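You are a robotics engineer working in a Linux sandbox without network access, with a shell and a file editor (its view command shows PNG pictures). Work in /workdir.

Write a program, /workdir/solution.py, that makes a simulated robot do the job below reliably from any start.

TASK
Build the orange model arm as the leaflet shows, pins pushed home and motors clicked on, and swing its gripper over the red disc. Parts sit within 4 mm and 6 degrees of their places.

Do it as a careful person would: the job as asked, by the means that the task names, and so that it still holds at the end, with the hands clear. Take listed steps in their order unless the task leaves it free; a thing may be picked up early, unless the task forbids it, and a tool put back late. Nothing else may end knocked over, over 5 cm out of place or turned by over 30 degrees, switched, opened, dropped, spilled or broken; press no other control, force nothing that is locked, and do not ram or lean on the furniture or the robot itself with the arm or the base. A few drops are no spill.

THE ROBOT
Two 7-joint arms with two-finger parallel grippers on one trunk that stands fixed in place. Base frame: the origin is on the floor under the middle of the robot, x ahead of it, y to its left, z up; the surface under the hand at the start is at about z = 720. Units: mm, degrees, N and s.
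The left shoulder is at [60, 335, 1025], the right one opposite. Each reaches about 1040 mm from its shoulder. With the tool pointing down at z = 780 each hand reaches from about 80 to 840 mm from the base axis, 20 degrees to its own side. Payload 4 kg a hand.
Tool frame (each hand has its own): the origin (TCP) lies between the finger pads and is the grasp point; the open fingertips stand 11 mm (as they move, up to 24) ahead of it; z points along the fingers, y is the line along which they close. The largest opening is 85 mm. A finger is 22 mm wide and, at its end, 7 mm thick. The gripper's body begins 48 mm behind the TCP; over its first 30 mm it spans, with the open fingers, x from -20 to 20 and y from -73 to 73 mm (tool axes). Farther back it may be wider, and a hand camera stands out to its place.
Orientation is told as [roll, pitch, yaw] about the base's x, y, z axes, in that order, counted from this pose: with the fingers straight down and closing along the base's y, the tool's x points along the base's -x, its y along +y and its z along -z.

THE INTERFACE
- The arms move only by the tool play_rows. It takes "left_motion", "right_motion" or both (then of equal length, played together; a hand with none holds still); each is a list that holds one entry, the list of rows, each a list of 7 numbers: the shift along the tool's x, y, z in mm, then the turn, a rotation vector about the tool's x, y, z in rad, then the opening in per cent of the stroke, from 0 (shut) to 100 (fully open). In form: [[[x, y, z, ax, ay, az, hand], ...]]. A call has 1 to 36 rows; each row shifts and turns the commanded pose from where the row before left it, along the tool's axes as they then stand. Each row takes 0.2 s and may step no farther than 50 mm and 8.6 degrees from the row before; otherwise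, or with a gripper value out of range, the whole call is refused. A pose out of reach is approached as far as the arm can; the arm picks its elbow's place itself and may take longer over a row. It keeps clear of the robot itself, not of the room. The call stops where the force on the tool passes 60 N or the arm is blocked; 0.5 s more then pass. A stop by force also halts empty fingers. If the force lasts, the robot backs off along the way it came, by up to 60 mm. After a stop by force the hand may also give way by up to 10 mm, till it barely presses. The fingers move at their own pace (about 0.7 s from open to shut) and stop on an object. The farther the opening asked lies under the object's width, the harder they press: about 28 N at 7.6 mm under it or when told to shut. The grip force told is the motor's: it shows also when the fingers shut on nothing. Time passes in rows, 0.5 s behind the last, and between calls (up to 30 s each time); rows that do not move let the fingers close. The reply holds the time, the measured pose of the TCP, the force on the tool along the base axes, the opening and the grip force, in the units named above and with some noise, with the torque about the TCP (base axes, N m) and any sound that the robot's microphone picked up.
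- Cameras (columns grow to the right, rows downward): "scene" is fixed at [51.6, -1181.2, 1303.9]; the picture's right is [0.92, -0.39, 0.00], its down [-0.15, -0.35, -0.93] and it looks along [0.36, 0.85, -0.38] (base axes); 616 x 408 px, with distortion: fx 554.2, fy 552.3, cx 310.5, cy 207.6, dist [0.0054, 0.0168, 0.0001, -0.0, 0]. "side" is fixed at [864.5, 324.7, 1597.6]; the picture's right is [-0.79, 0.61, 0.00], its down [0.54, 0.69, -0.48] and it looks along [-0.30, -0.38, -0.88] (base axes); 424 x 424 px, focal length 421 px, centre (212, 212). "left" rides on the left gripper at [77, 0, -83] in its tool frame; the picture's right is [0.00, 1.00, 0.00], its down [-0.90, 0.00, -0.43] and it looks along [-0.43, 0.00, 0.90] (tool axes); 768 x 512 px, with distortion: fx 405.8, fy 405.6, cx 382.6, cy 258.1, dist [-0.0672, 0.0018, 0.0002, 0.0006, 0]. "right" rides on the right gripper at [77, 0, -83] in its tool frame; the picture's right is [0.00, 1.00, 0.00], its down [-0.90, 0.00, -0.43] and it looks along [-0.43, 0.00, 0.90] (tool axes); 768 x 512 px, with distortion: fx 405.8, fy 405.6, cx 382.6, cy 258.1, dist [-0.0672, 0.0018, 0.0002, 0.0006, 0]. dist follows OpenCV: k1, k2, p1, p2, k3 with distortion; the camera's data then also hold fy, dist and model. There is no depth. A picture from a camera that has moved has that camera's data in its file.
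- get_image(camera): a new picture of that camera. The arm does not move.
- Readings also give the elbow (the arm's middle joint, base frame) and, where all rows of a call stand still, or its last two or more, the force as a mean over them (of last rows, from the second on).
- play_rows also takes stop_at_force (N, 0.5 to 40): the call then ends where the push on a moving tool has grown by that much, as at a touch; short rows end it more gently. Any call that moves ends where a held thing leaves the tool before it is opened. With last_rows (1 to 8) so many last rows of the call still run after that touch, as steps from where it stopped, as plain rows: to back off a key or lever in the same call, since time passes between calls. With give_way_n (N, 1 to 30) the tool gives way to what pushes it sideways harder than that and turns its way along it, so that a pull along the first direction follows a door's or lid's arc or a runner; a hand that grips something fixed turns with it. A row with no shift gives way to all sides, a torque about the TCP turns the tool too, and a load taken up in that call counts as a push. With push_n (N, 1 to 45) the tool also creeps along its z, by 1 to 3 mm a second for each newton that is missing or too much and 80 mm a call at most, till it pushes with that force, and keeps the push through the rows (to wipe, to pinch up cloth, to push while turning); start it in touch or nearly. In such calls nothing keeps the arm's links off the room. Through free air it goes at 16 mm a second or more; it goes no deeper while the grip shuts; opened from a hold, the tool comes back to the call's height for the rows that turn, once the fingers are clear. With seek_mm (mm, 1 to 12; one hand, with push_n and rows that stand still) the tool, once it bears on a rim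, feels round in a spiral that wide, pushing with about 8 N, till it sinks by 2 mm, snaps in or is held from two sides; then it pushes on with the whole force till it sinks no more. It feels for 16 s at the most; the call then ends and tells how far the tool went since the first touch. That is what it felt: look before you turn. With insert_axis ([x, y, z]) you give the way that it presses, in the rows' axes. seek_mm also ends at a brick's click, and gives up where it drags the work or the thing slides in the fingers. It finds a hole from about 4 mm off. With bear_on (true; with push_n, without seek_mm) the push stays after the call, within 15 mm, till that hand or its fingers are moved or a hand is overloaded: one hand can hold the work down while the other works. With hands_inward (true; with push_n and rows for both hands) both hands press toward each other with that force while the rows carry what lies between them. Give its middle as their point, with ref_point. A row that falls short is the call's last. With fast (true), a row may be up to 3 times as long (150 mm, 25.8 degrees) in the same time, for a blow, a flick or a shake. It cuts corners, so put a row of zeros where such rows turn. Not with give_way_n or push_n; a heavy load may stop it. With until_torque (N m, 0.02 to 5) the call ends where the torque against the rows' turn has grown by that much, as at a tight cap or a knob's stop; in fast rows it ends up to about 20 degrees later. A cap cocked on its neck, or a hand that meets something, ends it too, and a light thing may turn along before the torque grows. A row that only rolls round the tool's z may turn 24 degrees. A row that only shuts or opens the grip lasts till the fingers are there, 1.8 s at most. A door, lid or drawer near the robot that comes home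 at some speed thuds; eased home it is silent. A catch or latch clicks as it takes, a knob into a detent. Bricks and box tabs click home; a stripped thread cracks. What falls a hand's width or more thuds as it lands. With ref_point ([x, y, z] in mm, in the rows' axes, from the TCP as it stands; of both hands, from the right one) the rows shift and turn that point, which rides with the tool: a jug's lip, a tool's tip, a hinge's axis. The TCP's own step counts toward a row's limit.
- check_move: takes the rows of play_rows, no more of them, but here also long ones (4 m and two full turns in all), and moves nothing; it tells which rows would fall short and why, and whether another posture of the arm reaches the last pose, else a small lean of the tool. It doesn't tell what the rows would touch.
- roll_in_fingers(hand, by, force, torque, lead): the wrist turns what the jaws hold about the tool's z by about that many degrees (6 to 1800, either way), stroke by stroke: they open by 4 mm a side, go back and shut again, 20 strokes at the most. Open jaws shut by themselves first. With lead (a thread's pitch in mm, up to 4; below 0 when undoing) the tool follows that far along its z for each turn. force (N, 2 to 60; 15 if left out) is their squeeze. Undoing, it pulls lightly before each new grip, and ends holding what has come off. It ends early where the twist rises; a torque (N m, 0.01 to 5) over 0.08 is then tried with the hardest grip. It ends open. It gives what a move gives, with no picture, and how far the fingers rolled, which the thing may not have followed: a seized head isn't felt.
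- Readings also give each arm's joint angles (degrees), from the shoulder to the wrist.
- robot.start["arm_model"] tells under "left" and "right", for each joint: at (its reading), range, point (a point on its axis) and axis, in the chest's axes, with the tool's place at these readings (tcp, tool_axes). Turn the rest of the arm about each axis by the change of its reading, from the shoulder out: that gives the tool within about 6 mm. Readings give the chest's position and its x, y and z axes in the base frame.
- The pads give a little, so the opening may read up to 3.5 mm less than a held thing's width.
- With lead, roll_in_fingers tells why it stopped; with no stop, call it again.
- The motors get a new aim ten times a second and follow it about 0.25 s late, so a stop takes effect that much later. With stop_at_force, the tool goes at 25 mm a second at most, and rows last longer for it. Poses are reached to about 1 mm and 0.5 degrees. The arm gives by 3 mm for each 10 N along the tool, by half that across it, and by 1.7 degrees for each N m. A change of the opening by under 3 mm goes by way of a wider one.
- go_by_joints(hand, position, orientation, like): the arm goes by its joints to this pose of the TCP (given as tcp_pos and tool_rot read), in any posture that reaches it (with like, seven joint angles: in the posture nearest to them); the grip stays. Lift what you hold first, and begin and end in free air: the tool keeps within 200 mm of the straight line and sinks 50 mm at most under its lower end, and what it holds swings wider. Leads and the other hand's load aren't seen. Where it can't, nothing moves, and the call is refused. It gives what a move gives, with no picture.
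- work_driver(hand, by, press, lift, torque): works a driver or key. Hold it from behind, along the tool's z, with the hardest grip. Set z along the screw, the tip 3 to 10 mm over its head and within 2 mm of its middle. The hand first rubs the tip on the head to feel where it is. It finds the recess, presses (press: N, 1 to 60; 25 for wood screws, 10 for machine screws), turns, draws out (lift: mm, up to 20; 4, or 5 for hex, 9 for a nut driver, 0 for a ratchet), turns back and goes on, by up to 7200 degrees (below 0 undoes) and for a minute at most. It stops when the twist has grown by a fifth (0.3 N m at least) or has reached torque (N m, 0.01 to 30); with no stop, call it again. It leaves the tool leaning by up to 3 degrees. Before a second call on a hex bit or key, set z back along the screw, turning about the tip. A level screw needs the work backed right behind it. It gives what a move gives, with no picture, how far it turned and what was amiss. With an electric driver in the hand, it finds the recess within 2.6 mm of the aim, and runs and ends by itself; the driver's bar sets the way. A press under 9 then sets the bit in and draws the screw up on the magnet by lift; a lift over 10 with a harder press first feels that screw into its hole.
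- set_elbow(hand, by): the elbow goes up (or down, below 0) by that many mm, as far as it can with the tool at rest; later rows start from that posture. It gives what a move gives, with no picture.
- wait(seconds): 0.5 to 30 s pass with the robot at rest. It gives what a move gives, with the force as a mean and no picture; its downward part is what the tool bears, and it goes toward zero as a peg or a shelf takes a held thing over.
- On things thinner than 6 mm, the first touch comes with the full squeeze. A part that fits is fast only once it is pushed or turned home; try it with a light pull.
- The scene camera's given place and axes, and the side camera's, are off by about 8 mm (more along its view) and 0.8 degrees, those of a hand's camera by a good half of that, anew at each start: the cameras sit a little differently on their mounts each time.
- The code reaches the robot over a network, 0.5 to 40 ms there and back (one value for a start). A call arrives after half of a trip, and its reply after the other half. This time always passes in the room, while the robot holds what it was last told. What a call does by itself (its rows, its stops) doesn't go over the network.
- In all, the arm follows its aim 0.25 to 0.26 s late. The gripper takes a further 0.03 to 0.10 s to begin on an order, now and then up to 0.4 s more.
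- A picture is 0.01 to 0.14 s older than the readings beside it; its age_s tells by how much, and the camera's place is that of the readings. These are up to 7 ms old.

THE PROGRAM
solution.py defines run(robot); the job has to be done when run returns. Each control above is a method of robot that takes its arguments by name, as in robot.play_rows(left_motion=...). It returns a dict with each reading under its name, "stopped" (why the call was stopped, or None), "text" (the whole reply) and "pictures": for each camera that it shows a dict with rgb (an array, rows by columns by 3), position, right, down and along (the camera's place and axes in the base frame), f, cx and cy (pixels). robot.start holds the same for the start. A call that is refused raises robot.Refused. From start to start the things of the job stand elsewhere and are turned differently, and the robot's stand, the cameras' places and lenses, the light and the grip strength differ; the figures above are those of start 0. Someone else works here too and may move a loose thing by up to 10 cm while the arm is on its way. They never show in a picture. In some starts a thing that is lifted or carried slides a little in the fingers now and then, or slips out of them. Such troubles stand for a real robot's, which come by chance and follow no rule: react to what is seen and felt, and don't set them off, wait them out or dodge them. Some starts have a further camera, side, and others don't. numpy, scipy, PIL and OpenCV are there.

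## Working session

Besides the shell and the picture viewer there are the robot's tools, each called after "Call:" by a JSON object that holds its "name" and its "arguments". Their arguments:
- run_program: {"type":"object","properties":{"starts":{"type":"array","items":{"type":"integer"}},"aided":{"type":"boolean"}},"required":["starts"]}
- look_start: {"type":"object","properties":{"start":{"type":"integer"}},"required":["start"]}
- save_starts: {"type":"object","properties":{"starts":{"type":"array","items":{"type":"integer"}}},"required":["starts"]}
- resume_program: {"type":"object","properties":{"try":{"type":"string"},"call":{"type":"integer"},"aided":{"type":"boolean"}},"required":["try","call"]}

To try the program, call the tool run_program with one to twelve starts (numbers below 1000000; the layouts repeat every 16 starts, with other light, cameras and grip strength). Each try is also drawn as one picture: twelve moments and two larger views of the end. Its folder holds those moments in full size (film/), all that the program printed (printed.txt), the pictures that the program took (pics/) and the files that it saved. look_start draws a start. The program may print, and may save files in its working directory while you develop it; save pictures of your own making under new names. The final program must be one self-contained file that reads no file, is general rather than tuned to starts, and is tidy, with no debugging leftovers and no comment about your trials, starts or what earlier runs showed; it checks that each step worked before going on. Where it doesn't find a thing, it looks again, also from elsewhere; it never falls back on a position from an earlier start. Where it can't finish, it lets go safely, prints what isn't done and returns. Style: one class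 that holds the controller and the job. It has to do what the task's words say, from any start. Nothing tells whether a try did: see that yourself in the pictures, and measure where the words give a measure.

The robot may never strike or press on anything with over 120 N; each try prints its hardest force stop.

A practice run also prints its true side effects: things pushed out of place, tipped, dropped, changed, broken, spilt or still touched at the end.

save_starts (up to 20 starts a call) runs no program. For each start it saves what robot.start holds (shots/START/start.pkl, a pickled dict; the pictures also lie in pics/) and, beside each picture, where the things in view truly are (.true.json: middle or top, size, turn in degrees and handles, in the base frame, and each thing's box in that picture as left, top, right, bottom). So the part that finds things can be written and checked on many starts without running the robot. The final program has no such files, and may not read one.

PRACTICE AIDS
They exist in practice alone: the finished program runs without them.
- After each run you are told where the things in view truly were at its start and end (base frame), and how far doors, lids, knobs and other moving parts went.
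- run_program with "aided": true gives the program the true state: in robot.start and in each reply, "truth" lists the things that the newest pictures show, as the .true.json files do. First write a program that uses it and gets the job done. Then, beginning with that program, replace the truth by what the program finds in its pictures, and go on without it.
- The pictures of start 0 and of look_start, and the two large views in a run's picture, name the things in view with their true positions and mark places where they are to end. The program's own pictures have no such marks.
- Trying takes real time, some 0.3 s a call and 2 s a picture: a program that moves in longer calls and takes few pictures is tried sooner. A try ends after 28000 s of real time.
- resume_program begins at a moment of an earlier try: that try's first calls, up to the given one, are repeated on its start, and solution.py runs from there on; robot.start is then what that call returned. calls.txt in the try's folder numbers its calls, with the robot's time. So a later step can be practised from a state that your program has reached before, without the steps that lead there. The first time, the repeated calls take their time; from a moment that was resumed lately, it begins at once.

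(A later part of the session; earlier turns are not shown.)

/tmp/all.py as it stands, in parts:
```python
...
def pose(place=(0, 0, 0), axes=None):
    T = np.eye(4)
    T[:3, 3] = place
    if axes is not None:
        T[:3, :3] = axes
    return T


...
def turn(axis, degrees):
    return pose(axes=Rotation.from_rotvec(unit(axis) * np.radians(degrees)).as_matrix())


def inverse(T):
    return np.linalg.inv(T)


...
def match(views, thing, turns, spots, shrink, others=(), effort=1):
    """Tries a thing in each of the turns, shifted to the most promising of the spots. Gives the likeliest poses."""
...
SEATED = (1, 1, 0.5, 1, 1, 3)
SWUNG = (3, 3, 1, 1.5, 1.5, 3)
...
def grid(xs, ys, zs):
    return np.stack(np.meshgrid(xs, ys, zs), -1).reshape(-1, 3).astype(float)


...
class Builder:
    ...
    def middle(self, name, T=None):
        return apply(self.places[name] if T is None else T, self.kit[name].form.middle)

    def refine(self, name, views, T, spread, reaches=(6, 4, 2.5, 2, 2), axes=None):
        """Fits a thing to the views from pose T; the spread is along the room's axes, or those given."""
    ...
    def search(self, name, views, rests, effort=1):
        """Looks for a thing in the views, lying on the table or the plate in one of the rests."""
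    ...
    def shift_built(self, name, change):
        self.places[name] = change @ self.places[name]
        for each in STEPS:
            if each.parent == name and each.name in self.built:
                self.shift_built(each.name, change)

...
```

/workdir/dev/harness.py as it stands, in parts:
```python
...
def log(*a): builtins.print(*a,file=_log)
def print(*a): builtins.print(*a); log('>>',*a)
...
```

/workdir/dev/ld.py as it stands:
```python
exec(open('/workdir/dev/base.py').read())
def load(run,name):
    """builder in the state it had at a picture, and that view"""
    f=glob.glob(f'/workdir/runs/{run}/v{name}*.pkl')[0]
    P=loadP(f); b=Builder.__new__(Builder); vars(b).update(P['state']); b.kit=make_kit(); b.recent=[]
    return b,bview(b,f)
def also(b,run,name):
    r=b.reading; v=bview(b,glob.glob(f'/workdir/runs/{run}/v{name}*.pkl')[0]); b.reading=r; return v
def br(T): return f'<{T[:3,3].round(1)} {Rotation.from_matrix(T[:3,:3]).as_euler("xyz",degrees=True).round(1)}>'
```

```bash
cd /workdir && cat > dev/seeks.py <<'E'
import sys,glob,re
for f in sorted(glob.glob(f'/workdir/runs/{sys.argv[1]}_*/log.txt')):
    L=open(f).read().split('\n'); name=''
    for i,l in enumerate(L):
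        m=re.match(r'\s*insert\( ([a-z ]+) (left|right)',l)
        if m: name=m[1]; T=re.search(r'\} pose=<\[([^\]]*)\]',l)[1]
        if 'seek_mm' in l:
            c=lambda s: re.sub(r'\{.*?\}','',s.strip()).replace(', ',',').replace('stopped in row','row').replace('the left tool went since the first touch','went').replace('the right tool went since the first touch','went')
            print(f.split('/')[-2][4:],name,T); print('    ',re.sub(r'\((left|right) hand.*','',c(L[i-1]))[:150]); print('    ',c(l)[:260])
E
python3 dev/seeks.py 014 | cut -c1-250 | head -120
```

```text
start0 black motor 590.3  39.8 810.3
     #150 248s/2.4 l 3  [590.8,39.3,818.3] [-0.2,0.3,-115.5] F [-0.9,0.1,0.1] w 23.6 28.0 row 3 
     #151 250s/7.0 l 3  [590.7,40.2,811.3] [-0.4,-0.6,-115.6] F [-2.21,-0.08,6.72] w 23.6 27.7 went: [-0.8,0.3,-6.8] heard: snap row 3 (left hand): it sank and bears again,or is held from two sides; the commanded pose is now the measured one
start0 forearm 582.4  22.3 915.1
     #272 446s/2.6 r 8  [583.0,23.9,941.4] [0.1,0.3,-115.1] F [-0.2,-0.2,-1.8] w 32.3 28.0 row 3 
     #273 464s/49.9 r 3  [582.3,24.3,941.3] [0.8,0.6,-114.2] F [-0.14,0.27,6.01] w 32.3 27.7 went: [-0.7,0.0,0.0]
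start0 forearm 582.3  22.8 915.2
     #282 472s/3.4 r 8  [582.6,23.1,941.7] [0.1,0.9,-115.0] F [-0.9,1.3,-1.8] w 32.3 27.7 row 4 
     #283 489s/48.4 r 3  [582.8,24.3,941.5] [0.1,1.2,-115.5] F [-0.06,0.09,6.05] w 32.3 28.0 went: [-0.1,0.6,0.0]
start0 forearm 582.3  22.9 915.5
     #291 496s/2.9 r 8  [582.9,24.6,941.7] [0.0,1.1,-115.0] F [0.8,0.9,0.5] w 32.3 27.2 row 4 
     #292 513s/41.9 r 3  [582.8,25.3,941.5] [0.3,1.3,-116.1] F [0.02,0.15,6.07] w 32.3 28.2 went: [0.0,0.7,0.0]
start0 forearm 582.3  23.1 915.6
     #302 521s/3.4 r 8  [582.9,22.7,941.6] [0.1,1.0,-115.6] F [-0.7,-0.3,-2.3] w 32.3 28.1 row 4 
     #303 538s/48.9 r 3  [583.5,24.6,941.4] [0.5,0.8,-115.8] F [-0.03,0.2,6.08] w 32.3 27.5 went: [0.5,1.7,-0.1]
start0 forearm 582.3  23.  915.6
     #313 546s/3.1 r 8  [582.7,23.2,941.5] [0.3,0.3,-115.2] F [-0.4,0.4,-1.6] w 32.3 27.8 row 3 
     #314 564s/48.0 r 3  [582.9,24.3,941.3] [0.5,0.2,-116.0] F [-0.05,0.18,6.01] w 32.3 27.4 went: [0.3,1.0,0.0]
start0 forearm 582.3  23.  915.4
     #324 572s/3.0 r 8  [582.6,23.7,941.5] [0.0,0.5,-115.3] F [0.7,0.2,-1.0] w 32.3 27.6 row 3 
     #325 589s/49.5 r 3  [582.5,24.0,941.4] [0.4,0.5,-115.5] F [0.0,0.24,6.06] w 32.3 27.5 went: [0.1,0.6,0.0]
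start0 forearm 582.3  22.9 915.4
     #335 597s/3.2 r 8  [581.9,24.2,941.7] [0.3,0.8,-115.3] F [0.6,-0.7,-1.6] w 32.3 27.6 row 4 
     #336 605s/19.6 r 3  [582.2,18.5,915.5] [-0.5,0.5,-115.4] F [-0.28,0.19,4.16] w 32.3 27.8 went: [0.3,-5.5,-25.9] row 3 (right hand): it sank and bears again,or is held from two sides; the commanded pose is now the measured one
start0 conduit 547.9 -48.5 963.2
     #428 735s/2.4 r 3  [547.8,-48.4,971.1] [0.6,0.9,63.7] F [0.0,-0.6,1.0] w 10.9 27.7 row 2 
     #429 753s/42.1 r 3  [547.5,-45.7,961.9] [0.5,0.5,65.5] F [-1.47,-2.95,7.66] w 10.9 28.0 went: [-0.6,3.0,-1.6]
start0 gripper  514.1 -118.   945.7
     #453 802s/4.3 r 17  [514.2,-117.3,981.2] [-0.4,1.4,64.0] F [0.0,-1.4,1.9] w 26.0 27.9 row 10 
     #454 808s/12.9 r 3  [506.6,-134.0,956.4] [-0.4,6.3,63.9] F [-1.58,-3.28,5.5] w 26.0 27.9 went: [-8.4,-16.6,-22.7] row 3 (right hand): it sank and bears again,or is held from two sides; the commanded pose is now the measured one
start1 black motor 688.9 -12.2 809.7
     #169 262s/2.3 r 3  [688.5,-13.9,815.4] [-0.3,15.2,-115.3] F [-0.3,-0.5,-0.2] w 24.0 44.7 row 3 
     #170 265s/5.0 r 3  [688.1,-14.3,810.1] [0.2,15.3,-115.2] F [-1.95,-1.28,5.6] w 24.0 44.7 went: [-0.5,-0.4,-0.8] heard: snap row 3 (right hand): it sank and bears again,or is held from two sides; the commanded pose is now the measured one
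start10 black motor 590.4 -60.2 810.3
     #151 262s/2.0 r 3  [590.9,-59.2,817.7] [-0.3,0.4,65.2] F [0.0,-0.9,0.4] w 24.1 40.6 row 3 
     #152 265s/7.7 r 3  [590.3,-59.8,810.4] [-0.5,1.2,65.1] F [-2.17,-2.09,6.97] w 24.1 40.9 went: [-0.5,-0.5,-7.0] heard: snap row 3 (right hand): it sank and bears again,or is held from two sides; the commanded pose is now the measured one
start10 lower arm 578.8 -84.1 882.9
     #223 368s/2.7 r 8  [579.1,-84.6,909.6] [0.3,19.1,-118.8] F [0.0,1.2,1.6] w 28.0 40.8 row 3 
     #224 385s/43.6 r 3  [578.9,-84.6,909.5] [0.5,19.6,-119.6] F [-0.9,-0.18,7.38] w 28.0 40.8 went: [-0.1,0.2,-0.1]
start10 lower arm 577.9 -85.5 880.8
     #234 393s/2.7 r 8  [578.4,-85.8,909.7] [-0.1,20.0,-120.3] F [-0.4,0.4,1.1] w 28.0 40.6 row 3 
     #235 410s/43.4 r 3  [577.9,-85.4,909.3] [0.4,20.3,-121.8] F [-0.5,-0.84,7.36] w 28.0 40.8 went: [-0.5,0.2,0.0]
start10 lower arm 578.5 -86.1 880.1
     #245 418s/2.2 r 8  [579.0,-85.7,909.4] [-0.3,19.7,-121.8] F [-0.4,-0.7,1.4] w 28.0 40.5 row 2 
     #246 435s/37.9 r 3  [579.7,-86.0,909.2] [-0.6,19.8,-121.9] F [-0.33,-0.58,7.38] w 28.0 40.7 went: [0.5,-0.5,-0.1]
start10 lower arm 578.7 -85.7 880.1
     #256 443s/2.1 r 8  [578.8,-85.0,909.7] [-0.8,20.1,-122.0] F [0.5,-0.2,-0.3] w 28.0 41.1 row 3 
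     #257 460s/38.7 r 3  [578.2,-85.3,909.3] [-0.9,20.3,-121.7] F [0.37,-1.15,7.41] w 28.0 40.4 went: [-0.5,-0.2,-0.1]
start10 lower arm 579.  -85.3 879.5
     #267 468s/2.4 r 8  [579.5,-85.8,909.5] [-1.1,20.0,-121.3] F [-0.6,-0.8,2.1] w 28.0 40.7 row 3 
     #268 485s/40.9 r 3  [580.2,-85.1,909.3] [-1.5,19.7,-122.8] F [-0.48,-0.54,7.39] w 28.0 40.4 went: [0.4,0.4,0.0]
start10 lower arm 578.6 -85.2 879.9
     #278 492s/2.2 r 8  [579.4,-85.1,909.5] [-0.9,19.5,-121.6] F [0.1,0.1,0.9] w 28.0 41.0 row 2 
     #279 510s/42.9 r 3  [578.5,-85.4,909.1] [-1.0,19.9,-120.9] F [-0.01,-0.74,7.36] w 28.0 41.0 went: [-0.6,-0.7,-0.1]
start10 lower arm 578.9 -85.2 880. 
     #289 518s/3.0 r 8  [578.9,-84.7,909.4] [-1.3,19.4,-121.0] F [-0.3,0.2,0.9] w 28.0 40.8 row 3 
     #290 535s/40.5 r 3  [579.2,-84.6,909.3] [-1.3,19.7,-120.4] F [-0.04,-0.89,7.42] w 28.0 41.0 went: [0.1,0.0,0.0]
start10 lower arm 578.7 -84.9 880.1
     #300 543s/2.5 r 8  [579.5,-83.9,909.4] [-1.0,19.5,-121.0] F [0.5,-0.3,1.3] w 28.0 40.9 row 3 
     #301 560s/38.4 r 3  [579.8,-82.9,909.4] [-1.1,19.7,-119.6] F [0.11,-0.94,7.31] w 28.0 40.8 went: [0.1,0.1,0.0]
start10 lower arm 578.8 -84.3 880.1
     #309 566s/2.9 r 9  [579.6,-85.4,913.0] [-1.0,18.4,-121.8] F [-0.8,-0.3,0.8] w 28.0 40.5 row 3 
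     #310 584s/45.5 r 3  [579.4,-84.1,912.8] [-0.8,18.5,-123.3] F [-0.66,-0.54,7.38] w 28.0 40.6 went: [-0.1,1.1,0.0]
start10 lower arm 579.1 -84.5 881.8
     #320 591s/2.7 r 8  [580.1,-83.5,913.4] [-0.3,18.0,-121.2] F [-0.6,-0.6,1.2] w 28.0 40.9 row 3 
     #321 608s/39.9 r 3  [580.1,-83.6,913.3] [-0.6,18.2,-122.2] F [-0.14,-0.63,7.3] w 28.0 40.4 went: [0.3,-0.2,0.0]
start15 lower arm 572.8 -47.5 853.4
     #239 388s/2.4 r 8  [574.5,-44.4,880.2] [0.3,-61.6,64.9] F [0.0,0.4,1.5] w 28.0 28.5 row 3 
     #240 397s/20.6 r 3  [572.2,-49.1,854.6] [0.1,-61.3,65.1] F [-0.6,0.09,5.65] w 28.0 28.9 went: [-2.1,-4.6,-25.4] row 3 (right hand): it sank and bears again,or is held from two sides; the commanded pose is now the measured one
start15 blue motor 580.1 -32.4 951.1
     #330 541s/3.2 l 4  [582.0,-31.0,959.8] [0.9,0.1,111.1] F [-0.3,0.3,0.5] w 24.0 29.0 row 4 
     #331 544s/6.8 l 3  [581.3,-31.0,952.9] [0.6,0.2,111.1] F [-0.6,0.83,6.28] w 24.0 28.8 went: [-0.8,-0.2,-6.4] heard: snap row 3 (left hand): it sank and bears again,or is held from two sides; the commanded pose is now the measured one
start15 conduit  547.1 -101.1  962.5
     #396 637s/1.4 r 3  [548.0,-99.4,971.2] [-0.7,1.4,65.5] F [-0.8,1.1,-0.7] w 10.8 28.6 row 2 
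     #397 655s/41.5 r 3  [552.0,-100.7,961.8] [-0.8,1.2,68.6] F [-1.25,-3.18,7.62] w 10.8 28.6 went: [3.8,-1.2,-2.1]
start15 gripper  515.4 -169.8  945.7
     #425 703s/4.1 r 17  [515.1,-169.2,996.4] [-1.6,1.2,65.3] F [-0.1,0.4,1.4] w 25.9 28.4 row 6 
     #426 708s/15.5 r 3  [512.0,-177.6,973.4] [-0.9,8.4,65.5] F [-1.0,-1.74,5.05] w 25.9 29.2 went: [-3.6,-7.7,-19.7] row 3 (right hand): it sank and bears again,or is held from two sides; the commanded pose is now the measured one
start2 forearm 579.9 -83.2 916. 
     #285 439s/3.4 r 8  [580.0,-84.5,940.9] [1.0,-0.6,66.5] F [-1.3,0.3,0.1] w 31.9 24.6 row 4 
     #286 456s/50.5 r 3  [579.5,-84.3,940.6] [0.8,-0.5,66.9] F [0.03,0.19,5.93] w 31.9 25.5 went: [-0.2,0.6,-0.2]
start2 forearm 579.5 -84.  917. 
     #296 464s/3.0 r 8  [579.8,-83.7,940.6] [0.8,-0.7,66.0] F [0.0,0.6,-2.2] w 31.9 24.9 row 4 
     #297 482s/58.2 r 3  [579.8,-82.4,914.9] [0.5,-0.6,67.1] F [0.27,0.37,5.37] w 31.9 24.3 went: [-0.3,0.1,-0.3]
start2 gripper  519.9 -221.5  941.2
     #403 636s/4.3 r 17  [519.2,-222.8,981.7] [-0.1,-0.4,67.2] F [-1.4,-1.5,0.5] w 26.0 25.1 row 8 
     #404 642s/11.5 r 3  [513.3,-238.8,961.7] [-0.1,2.4,67.5] F [-1.67,-3.94,5.38] w 26.0 24.9 went: [-5.9,-15.3,-16.8] row 3 (right hand): it sank and bears again,or is held from two sides; the commanded pose is now the measured one
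start3 lower arm 578.8 116.7 883.2
     #235 391s/5.2 r 8  [577.8,114.4,885.9] [-0.1,17.2,-113.8] F [-0.6,0.6,1.1] w 28.2 41.7 row 8 
     #236 408s/45.4 r 3  [577.9,114.5,885.3] [0.1,16.6,-111.8] F [-0.28,0.85,7.24] w 28.2 41.4 went: [0.1,0.1,-0.5]
start3 conduit 555.8  44.4 963.5
     #431 715s/2.9 r 3  [556.1,46.2,965.9] [-0.9,-11.8,73.2] F [-0.2,0.4,1.1] w 10.7 41.9 row 3 
     #432 732s/48.6 r 3  [559.9,45.6,962.2] [-0.8,-12.0,76.4] F [-0.64,-2.88,7.69] w 10.7 41.8 went: [3.8,0.3,-3.2]
start3 gripper 533.5 -25.3 948.3
     #479 817s/3.8 l 17  [533.2,-25.6,993.2] [-0.7,1.9,72.7] F [-0.7,-1.1,2.7] w 26.0 42.2 row 8 
     #480 822s/8.1 l 3  [531.8,-33.3,977.9] [-0.8,5.9,72.7] F [-0.82,-1.88,5.08] w 26.0 41.9 went: [-1.0,-6.6,-11.4] row 3 (left hand): it sank and bears again,or is held from two sides; the commanded pose is now the measured one
start3 gripper 518.1 -24.6 925.4
     #519 915s/8.2 l 17  [515.6,-25.0,935.0] [-170.7,-87.2,155.7] F [0.1,0.0,1.1] w 28.0 41.6 row 16 
     #520 919s/7.8 l 3  [513.7,-30.7,926.1] [141.9,-85.6,-157.0] F [-0.79,-2.05,5.59] w 28.0 41.8 went: [-2.1,-5.1,-6.4] row 3 (left hand): it sank and bears again,or is held from two sides; the commanded pose is now the measured one
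start4 pedestal 576.2  10.3 757.9
     #57 122s/2.0 l 6  [576.1,11.7,774.8] [0.2,-1.8,-74.7] F [-0.6,0.1,-0.7] w 57.5 28.4 row 4 
     #58 140s/32.8 l 3  [575.6,10.5,756.3] [0.2,-2.4,-71.7] F [-0.42,-0.19,5.72] w 56.7 27.1 went: [-0.4,-0.9,-2.2]
start4 lower arm 579.6  16.  883. 
     #224 414s/2.7 r 8  [579.8,13.9,907.9] [0.0,15.7,-118.1] F [-0.8,-0.8,0.7] w 28.2 28.7 row 3 
     #225 418s/10.7 r 3  [579.5,14.6,883.0] [0.2,15.4,-117.9] F [-1.37,-0.79,3.02] w 28.2 28.4 went: [-0.6,0.3,-24.9] row 3 (right hand): it sank and bears again,or is held from two sides; the commanded pose is now the measured one
start4 elbow pin 551.   34.4 917.1
     #346 626s/3.3 l 7  [535.6,42.6,917.9] [0.0,-0.6,154.0] F [0.3,-0.6,1.1] w 22.2 28.9 row 4 
     #347 633s/18.0 l 3  [565.5,28.1,921.2] [0.3,-3.8,153.9] F [-3.17,1.86,2.44] w 22.2 28.7 went: [14.3,-6.3,2.5] row 3 (left hand): it sank and bears again,or is held from two sides; the commanded pose is now the measured one
start4 gripper  512.7 -112.1  945.7
     #462 837s/3.8 l 17  [512.3,-112.6,980.1] [0.2,16.5,62.4] F [-1.7,-1.4,1.1] w 25.9 28.8 row 10 
     #463 844s/11.5 l 3  [504.8,-127.3,955.3] [0.1,22.1,62.4] F [-1.36,-2.62,5.22] w 25.9 28.6 went: [-6.7,-13.4,-20.8] row 3 (left hand): it sank and bears again,or is held from two sides; the commanded pose is now the measured one
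start6 post 627.6 -87.4 786.7
     #82 162s/1.5 r 5  [627.5,-86.5,800.7] [-0.1,18.0,-59.9] F [-0.2,-0.2,0.5] w 18.0 38.1 row 4 
     #83 167s/6.4 r 3  [627.9,-88.5,786.6] [0.6,16.7,-59.9] F [-0.3,-0.59,5.25] w 18.0 37.6 went: [0.0,-2.1,-13.9] row 3 (right hand): it sank and bears again,or is held from two sides; the commanded pose is now the measured one
start6 forearm 627.4  65.5 921. 
     #349 573s/3.5 r 8  [627.7,64.4,945.3] [0.5,-16.3,68.1] F [-0.2,0.6,-1.5] w 32.1 36.9 row 4 
     #350 591s/61.6 r 3  [627.2,64.0,920.2] [0.3,-16.2,68.9] F [0.22,0.31,5.38] w 32.1 38.0 went: [-0.6,-0.6,-0.2]
start7 elbow pin 550.6  34.7 915.8
     #335 523s/3.9 l 7  [540.2,39.7,917.3] [1.0,0.1,155.8] F [-1.2,0.8,2.0] w 21.9 21.1 row 6 
     #336 529s/15.8 l 3  [564.2,27.7,919.7] [1.2,-2.8,156.0] F [-3.1,1.73,2.35] w 21.9 20.6 went: [13.5,-6.0,3.0] row 3 (left hand): it sank and bears again,or is held from two sides; the commanded pose is now the measured one
```

```bash
cd /workdir && python3 dev/lg.py 014_start0 205 345 | cut -c1-190 | head -70
```

```text
 =pass_over True cpu 1.1
assemble( lower arm ) @207
 insert( lower arm left {<[580.3 18.3 883. ] [-179.9 -0.2 64.3]> opening=47.60 cost=0.49} ) @207
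   refine lower arm 0.85 0.92 <[577.6 11.8 904.7] [-0.1 -0.4 -115.8]> d [-0. -0. 0.7] [-0.2 -0.7 -0.2]
   refine turret 0.85 1.60 <[576.3 11.1 753.7] [-0.1 0.4 -115.9]> d [-0.3 -0.2 0.3] [-0. 0.2 -0.3]
  #214 348s/5.5 l 8 {f6} [579.9,18.1,884.7] [0.4,1.1,-116.1] F [0.3,0.1,1.4] w 28.0 28.2 stopped in row 8 (left hand): the force on the tool changed by as much as was asked; the commanded po
  check_seat( lower arm ) @218
    refine turret 0.75 0.61 <[576.1 10.7 753.6] [-0.1 0.4 -116.3]> d [0.4 0. -0. ] [0. -0. -0.3]
   refine lower arm 0.77 0.98 <[578. 13.4 847.5] [0.1 -0.4 -115.8]> d [-0.8 0.2 0.2] [0.3 -0.7 0.5]
assemble( shoulder pin ) @218
 plan( shoulder pin <[553.7 17. 796.7] [-90.1 0.4 -116.3]> ) = {hand=left pick= {<[639.9 215.5 749. ] [-178.6 -38.4 -3.7]> opening=35 cost=4.22} cost=8.40} cpu 21.1
 take( left shoulder pin {<[639.9 215.5 749. ] [-178.6 -38.4 -3.7]> opening=35 cost=4.22} ) @218
  refine shoulder pin 0.76 1.00 <[658.8 214.9 736.1] [-66.6 1.1 -90.4]> d [-0.2 0. 0. ] [-0. -2.3 1. ]
 insert( shoulder pin left {<[547.1 30.9 813.5] [149.5 -12.9 -18.8]> opening=42 cost=3.68} ) @227
   refine shoulder pin 0.69 0.92 <[504. 41.1 795.6] [88.5 -60.2 65.7]> d [0.3 0.1 -0.6] [0.1 1.2 -0.2]
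   refine turret 0.84 0.86 <[576.3 10.6 753.8] [-0.2 0.1 -116. ]> d [0. 0.2 0.1] [-0.1 -0.2 0.3]
  check_seat( shoulder pin ) @240
    refine turret 0.81 0.61 <[576.5 10.6 753.8] [0. 0.1 -115.8]> d [-0.1 0.1 0. ] [0.2 -0. 0.3]
   refine shoulder pin 0.78 0.68 <[553.6 16.8 796.4] [-89.4 0.2 -115.8]> d [0.3 0.3 -0.3] [0.6 0.1 0. ]
assemble( shoulder pin ) @240
 squeeze( shoulder pin ) @240
  approach( shoulder pin [{pose=<[0. 8.3 -1. ] [90. 0. 0.]> width=74 cost=0 spares=[0] square=<[0. 8.3 -1. ] [90. 0. 0.]>} {pose=<[0. 12.3 -1. ] [90. 0. 0.]> width=74 cost=
    refine turret 0.88 1.08 <[576.4 10.6 754.1] [0.1 -0.5 -116.1]> d [0. -0.1 0.3] [0.1 -0.6 -0.4]
  =approach right cpu 3.9
   refine pedestal 0.69 0.46 <[576.6 11. 729.5] [-0.4 0.5 -91. ]> d [-0.7 0.6 0.2] [-0.1 -0. 0. ]
   refine turret 0.86 0.89 <[576.7 10.9 753.8] [-0.1 -0.4 -116.3]> d [0.5 -0.1 -0.5] [-0.1 0.2 -0.2]
   refine shoulder pin 0.33 0.65 <[560.4 14.6 796.8] [-90. -0.4 -116.4]> d [0.1 0. -0.3] [0. 0. -0.]
 =squeeze None cpu 4.3
assemble( forearm ) @256
 plan( forearm <[582.2 21.7 885.1] [0.2 -1.1 -115.9]> ) = {hand=right pick= {<[703.4 -233.5 750. ] [180. 0. 76.5]> opening=52 cost=0.00} cost=1.58} cpu 0.5
 take( right forearm {<[703.4 -233.5 750. ] [180. 0. 76.5]> opening=52 cost=0.00} ) @256
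  refine forearm 0.83 1.00 <[703.8 -233.6 720. ] [0. 0. -103.5]> d [-0. 0.4 0. ] [-0. 0. 0.]
 insert( forearm right {<[582.4 22.3 915.1] [179.8 1.1 64.1]> opening=52 cost=1.58} ) @265
   refine forearm 0.70 0.59 <[581.6 21.8 942. ] [0. -2.5 -116. ]> d [0.9 -0. -0.1] [-0.2 -1.8 -0.3]
   refine lower arm 0.70 0.80 <[578.7 15.1 847.6] [0. -1.3 -115.5]> d [-0.3 -0.4 -0. ] [-0.2 -0.2 0.4]
  #272 446s/2.6 r 8 {f6} [583.0,23.9,941.4] [0.1,0.3,-115.1] F [-0.2,-0.2,-1.8] w 32.3 28.0 stopped in row 3 (right hand): the force on the tool changed by as much as was asked; the commande
  #273 464s/49.9 r 3 {'push_n': 8,'seek_mm': 4,'insert_axis': [-0.03,-0.0,1.0]} [582.3,24.3,941.3] [0.8,0.6,-114.2] F [-0.14,0.27,6.01] w 32.3 27.7 the right tool went since the first touch:
assemble( forearm ) @274
 insert( forearm right {<[582.3 22.8 915.2] [179.8 -0.5 64.8]> opening=52 cost=1.69} ) @274
   refine forearm 0.65 0.59 <[581.4 23.3 941.8] [0.1 -1.5 -115.6]> d [0.5 0.1 -0.3] [0.1 -0.5 -0.1]
   refine forearm 0.32 0.92 <[585.9 32.1 929.3] [0.2 14.6 -115.3]> d [2.7 0.3 -1.4] [0.2 -2.4 0.1]
   refine forearm 0.25 1.00 <[578.2 17.2 922.8] [-0.4 22.8 -116.1]> d [0.5 -0.3 -1.3] [-0.1 -0.2 -0.6]
   refine forearm 0.28 1.00 <[585.1 32. 913.3] [-0.5 11.9 -115.5]> d [-0.4 -0.5 0.6] [-0.4 0.9 -0. ]
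   refine forearm 0.39 0.67 <[584.6 30. 937.4] [0.1 4.2 -115.5]> d [3.5 0.1 -0.6] [0.1 -6.8 -0.1]
   refine lower arm 0.00 0.00 <[578.7 15.1 847.6] [0. -1.3 -115.5]> d [-0. 0. 0.] [0. 0. -0.]
  #282 472s/3.4 r 8 {f6} [582.6,23.1,941.7] [0.1,0.9,-115.0] F [-0.9,1.3,-1.8] w 32.3 27.7 stopped in row 4 (right hand): the force on the tool changed by as much as was asked; the commanded
  #283 489s/48.4 r 3 {'push_n': 8,'seek_mm': 4,'insert_axis': [-0.04,-0.0,1.0]} [582.8,24.3,941.5] [0.1,1.2,-115.5] F [-0.06,0.09,6.05] w 32.3 28.0 the right tool went since the first touch:
assemble( forearm ) @284
 insert( forearm right {<[582.3 22.9 915.5] [179.9 -1. 64.9]> opening=52 cost=1.60} ) @284
   refine forearm 0.67 0.59 <[583.1 22.9 941.1] [-0.1 -1.4 -115.3]> d [0.1 0. -0.1] [-0. 0. 0.1]
   refine lower arm 0.00 0.00 <[578.7 15.1 847.6] [0. -1.3 -115.5]> d [-0. 0. 0.] [0. 0. -0.]
  #291 496s/2.9 r 8 {f6} [582.9,24.6,941.7] [0.0,1.1,-115.0] F [0.8,0.9,0.5] w 32.3 27.2 stopped in row 4 (right hand): the force on the tool changed by as much as was asked; the commanded p
  #292 513s/41.9 r 3 {'push_n': 8,'seek_mm': 4,'insert_axis': [-0.04,0.0,1.0]} [582.8,25.3,941.5] [0.3,1.3,-116.1] F [0.02,0.15,6.07] w 32.3 28.2 the right tool went since the first touch: [
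assemble( forearm ) @293
 insert( forearm right {<[582.3 23.1 915.6] [179.9 -1. 64.8]> opening=52 cost=1.56} ) @293
   refine forearm 0.66 0.59 <[582. 23.4 940.2] [-0.1 -1. -115.6]> d [-0. 0. 0.] [0.1 0.1 0. ]
   refine lower arm 0.00 0.00 <[578.7 15.1 847.6] [0. -1.3 -115.5]> d [-0. 0. 0.] [0. 0. -0.]
  #302 521s/3.4 r 8 {f6} [582.9,22.7,941.6] [0.1,1.0,-115.6] F [-0.7,-0.3,-2.3] w 32.3 28.1 stopped in row 4 (right hand): the force on the tool changed by as much as was asked; the commande
  #303 538s/48.9 r 3 {'push_n': 8,'seek_mm': 4,'insert_axis': [-0.04,-0.0,1.0]} [583.5,24.6,941.4] [0.5,0.8,-115.8] F [-0.03,0.2,6.08] w 32.3 27.5 the right tool went since the first touch: 
assemble( forearm ) @304
 insert( forearm right {<[582.3 23. 915.6] [180. -1. 64.8]> opening=52 cost=1.55} ) @304
   refine forearm 0.73 0.59 <[582.4 24.1 940.8] [-0.2 -0.6 -115.4]> d [-0.4 -0. 0.1] [-0. 0.6 0. ]
   refine lower arm 0.00 0.00 <[578.7 15.1 847.6] [0. -1.3 -115.5]> d [-0. 0. 0.] [0. 0. -0.]
  #313 546s/3.1 r 8 {f6} [582.7,23.2,941.5] [0.3,0.3,-115.2] F [-0.4,0.4,-1.6] w 32.3 27.8 stopped in row 3 (right hand): the force on the tool changed by as much as was asked; the commanded
  #314 564s/48.0 r 3 {'push_n': 8,'seek_mm': 4,'insert_axis': [-0.03,-0.01,1.0]} [582.9,24.3,941.3] [0.5,0.2,-116.0] F [-0.05,0.18,6.01] w 32.3 27.4 the right tool went since the first touch
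assemble( forearm ) @315
 insert( forearm right {<[582.3 23. 915.4] [180. -0.4 64.8]> opening=52 cost=1.56} ) @315
   refine forearm 0.72 0.59 <[582.7 23.7 942. ] [-0.2 -1.4 -115.3]> d [-0. -0.1 0.1] [-0. -0.2 -0. ]
   refine lower arm 0.00 0.00 <[578.7 15.1 847.6] [0. -1.3 -115.5]> d [-0. 0. 0.] [0. 0. -0.]
  #324 572s/3.0 r 8 {f6} [582.6,23.7,941.5] [0.0,0.5,-115.3] F [0.7,0.2,-1.0] w 32.3 27.6 stopped in row 3 (right hand): the force on the tool changed by as much as was asked; the commanded 
```

```bash
cd /workdir && cat > dev/t22.py <<'E'
exec(open('dev/ld.py').read())
def test(run,names,part='forearm',yaw=0):
    b,v=load(run,names[-1]); views=[also(b,run,n) for n in names[:-1]]+[v]
    axis=pose(b.middle('pedestal')); sw=lambda d: axis@turn(Z,d)@inverse(axis)
    b.shift_built('turret',sw(yaw))
    T=b.places[part]; t=time.time()
    f=b.refine(part,views,T,SEATED,(8,5,3,2,2)); print(run,names,part,yaw,'plain',f'{f.score:.2f} {f.share:.2f}',br(f.pose),f'{time.time()-t:.1f}')
    for shrink in (2,4):
        t=time.time(); out=[]
        for P in match(views,b.kit[part],[sw(d)@T for d in (0,*np.arange(-30,31,1.5))],grid(*3*[(-3,0,3)]),shrink)[:2]:
            f=b.refine(part,views,P,SWUNG); out.append(f'{f.score:.2f} {f.share:.2f} {br(f.pose)}')
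        print('    ',shrink,*out,f'{time.time()-t:.1f}')
for n in ('401','406','421'): test('014_start15',[n])
test('014_start4',['488','492','495'],yaw=-4)
test('014_start4',['488','492','495'],yaw=14)
test('014_start4',['488'],yaw=-9)
test('014_start4',['456'],yaw=7)
test('014_start4',['473'],yaw=-5)
test('014_start4',['488','492','495'],'turret',yaw=14)
test('014_start4',['488','492','495'],'lower arm',yaw=14)
E
python3 dev/t22.py
```

```text
014_start15 ['401'] forearm 0 plain 0.37 0.64 <[581.4 -29.1 884.8] [   1.    -0.3 -113.9]> 0.1
     2 0.79 0.55 <[581.  -29.  884.1] [   0.9   -0.5 -111.5]> 0.32 0.55 <[580.1 -28.2 888.1] [   0.5   -0.2 -108.2]> 0.4
     4 0.79 0.55 <[581.  -29.  884.1] [   0.9   -0.5 -111.5]> 0.2
014_start15 ['406'] forearm 0 plain 0.32 0.83 <[580.2 -29.1 884.9] [   0.6   -0.  -113.2]> 0.1
     2 0.81 0.82 <[581.2 -29.4 883.9] [   0.7   -0.2 -111.1]> 0.23 0.84 <[582.2 -29.4 885.2] [   1.5   -2.1 -114.9]> 0.4
     4 0.81 0.82 <[581.2 -29.4 883.9] [   0.7   -0.3 -111.1]> 0.2
014_start15 ['421'] forearm 0 plain 0.44 0.38 <[581.2 -29.6 884.4] [   1.2   -0.8 -113.9]> 0.1
     2 0.62 0.37 <[580.4 -29.5 886.9] [   0.6   -0.5 -111.5]> 0.12 0.48 <[578.9 -26.  884.2] [   0.7   -0.9 -100.8]> 0.4
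     4 0.62 0.37 <[580.4 -29.5 886.9] [   0.6   -0.5 -111.5]> 0.09 0.44 <[579.1 -26.9 886.4] [   0.7   -1.7 -103. ]> 0.3
014_start4 ['488', '492', '495'] forearm -4 plain 0.72 1.23 <[576.6  19.7 885.1] [  0.5  -0.1 -90.6]> 0.3
     2 0.72 1.23 <[576.7  19.7 885. ] [  0.5  -0.2 -90.6]> 0.44 1.29 <[577.9  22.  884.2] [  0.6   0.3 -90.1]> 1.1
     4 0.73 1.23 <[576.8  19.6 885. ] [  0.5  -0.2 -90.6]> 0.13 1.31 <[579.1  24.2 888.9] [   1.     0.3 -102. ]> 0.8
014_start4 ['488', '492', '495'] forearm 14 plain 0.16 1.28 <[574.6  20.1 885.2] [ -0.3  -0.4 -76.5]> 0.3
     2 0.62 1.37 <[576.8  19.6 885. ] [  0.7  -0.2 -90.6]> 0.39 1.38 <[576.7  21.2 883.6] [ -1.    0.1 -89.5]> 1.1
     4 0.62 1.37 <[576.8  19.6 885. ] [  0.7  -0.2 -90.6]> 0.13 1.44 <[578.8  23.8 888.9] [   0.8    0.2 -101.9]> 0.8
014_start4 ['488'] forearm -9 plain 0.16 0.77 <[578.5  19.4 884.7] [   0.1   -0.6 -100.5]> 0.1
     2 0.73 0.64 <[576.7  19.4 885. ] [  0.7   0.2 -90.2]> 0.44 0.70 <[574.3  23.5 886.8] [  0.6  -1.1 -92.3]> 0.4
     4 0.73 0.64 <[576.7  19.4 885. ] [  0.6   0.2 -90.3]> 0.12 0.85 <[576.7  23.9 885.8] [   0.2    0.3 -100.2]> 0.3
014_start4 ['456'] forearm 7 plain 0.14 0.46 <[578.9  21.3 885.5] [  -0.2   -0.6 -109.7]> 0.1
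     2 0.69 0.37 <[580.9  21.  881.8] [  -0.1   -1.4 -117.3]> 0.29 0.44 <[579.7  22.2 882.7] [  -0.1   -0.3 -111.8]> 0.4
     4 0.59 0.34 <[582.8  24.2 888.5] [  -0.3   -0.4 -117.5]> 0.08 0.46 <[574.1  23.6 882.6] [  -0.3   -0.4 -105.5]> 0.3
014_start4 ['473'] forearm -5 plain 0.15 0.21 <[577.5  21.8 885. ] [  -0.3   -0.8 -118.1]> 0.1
     2 0.1
     4 0.0
014_start4 ['488', '492', '495'] turret 14 plain 0.58 1.27 <[576.3   9.6 754.3] [ -0.4  -0.2 -79.1]> 0.2
     2 0.80 1.23 <[576.4   9.6 754.3] [  0.3  -0.1 -93.8]> 0.58 1.26 <[576.2   9.6 754.3] [ -0.5  -0.1 -80.2]> 1.0
     4 0.80 1.24 <[576.5   9.7 754. ] [  0.5  -0.2 -93.7]> 0.5
014_start4 ['488', '492', '495'] lower arm 14 plain 0.32 1.09 <[575.7  11.2 847.3] [ -0.5  -0.9 -75.5]> 0.3
     2 0.69 1.14 <[576.4  11.6 844. ] [  0.   -0.2 -92.8]> 0.49 1.08 <[578.4  14.6 846.9] [ -2.6   0.4 -78.5]> 1.1
     4 0.67 1.13 <[576.4  11.5 843.9] [ -0.8  -0.3 -91. ]> 0.5
```

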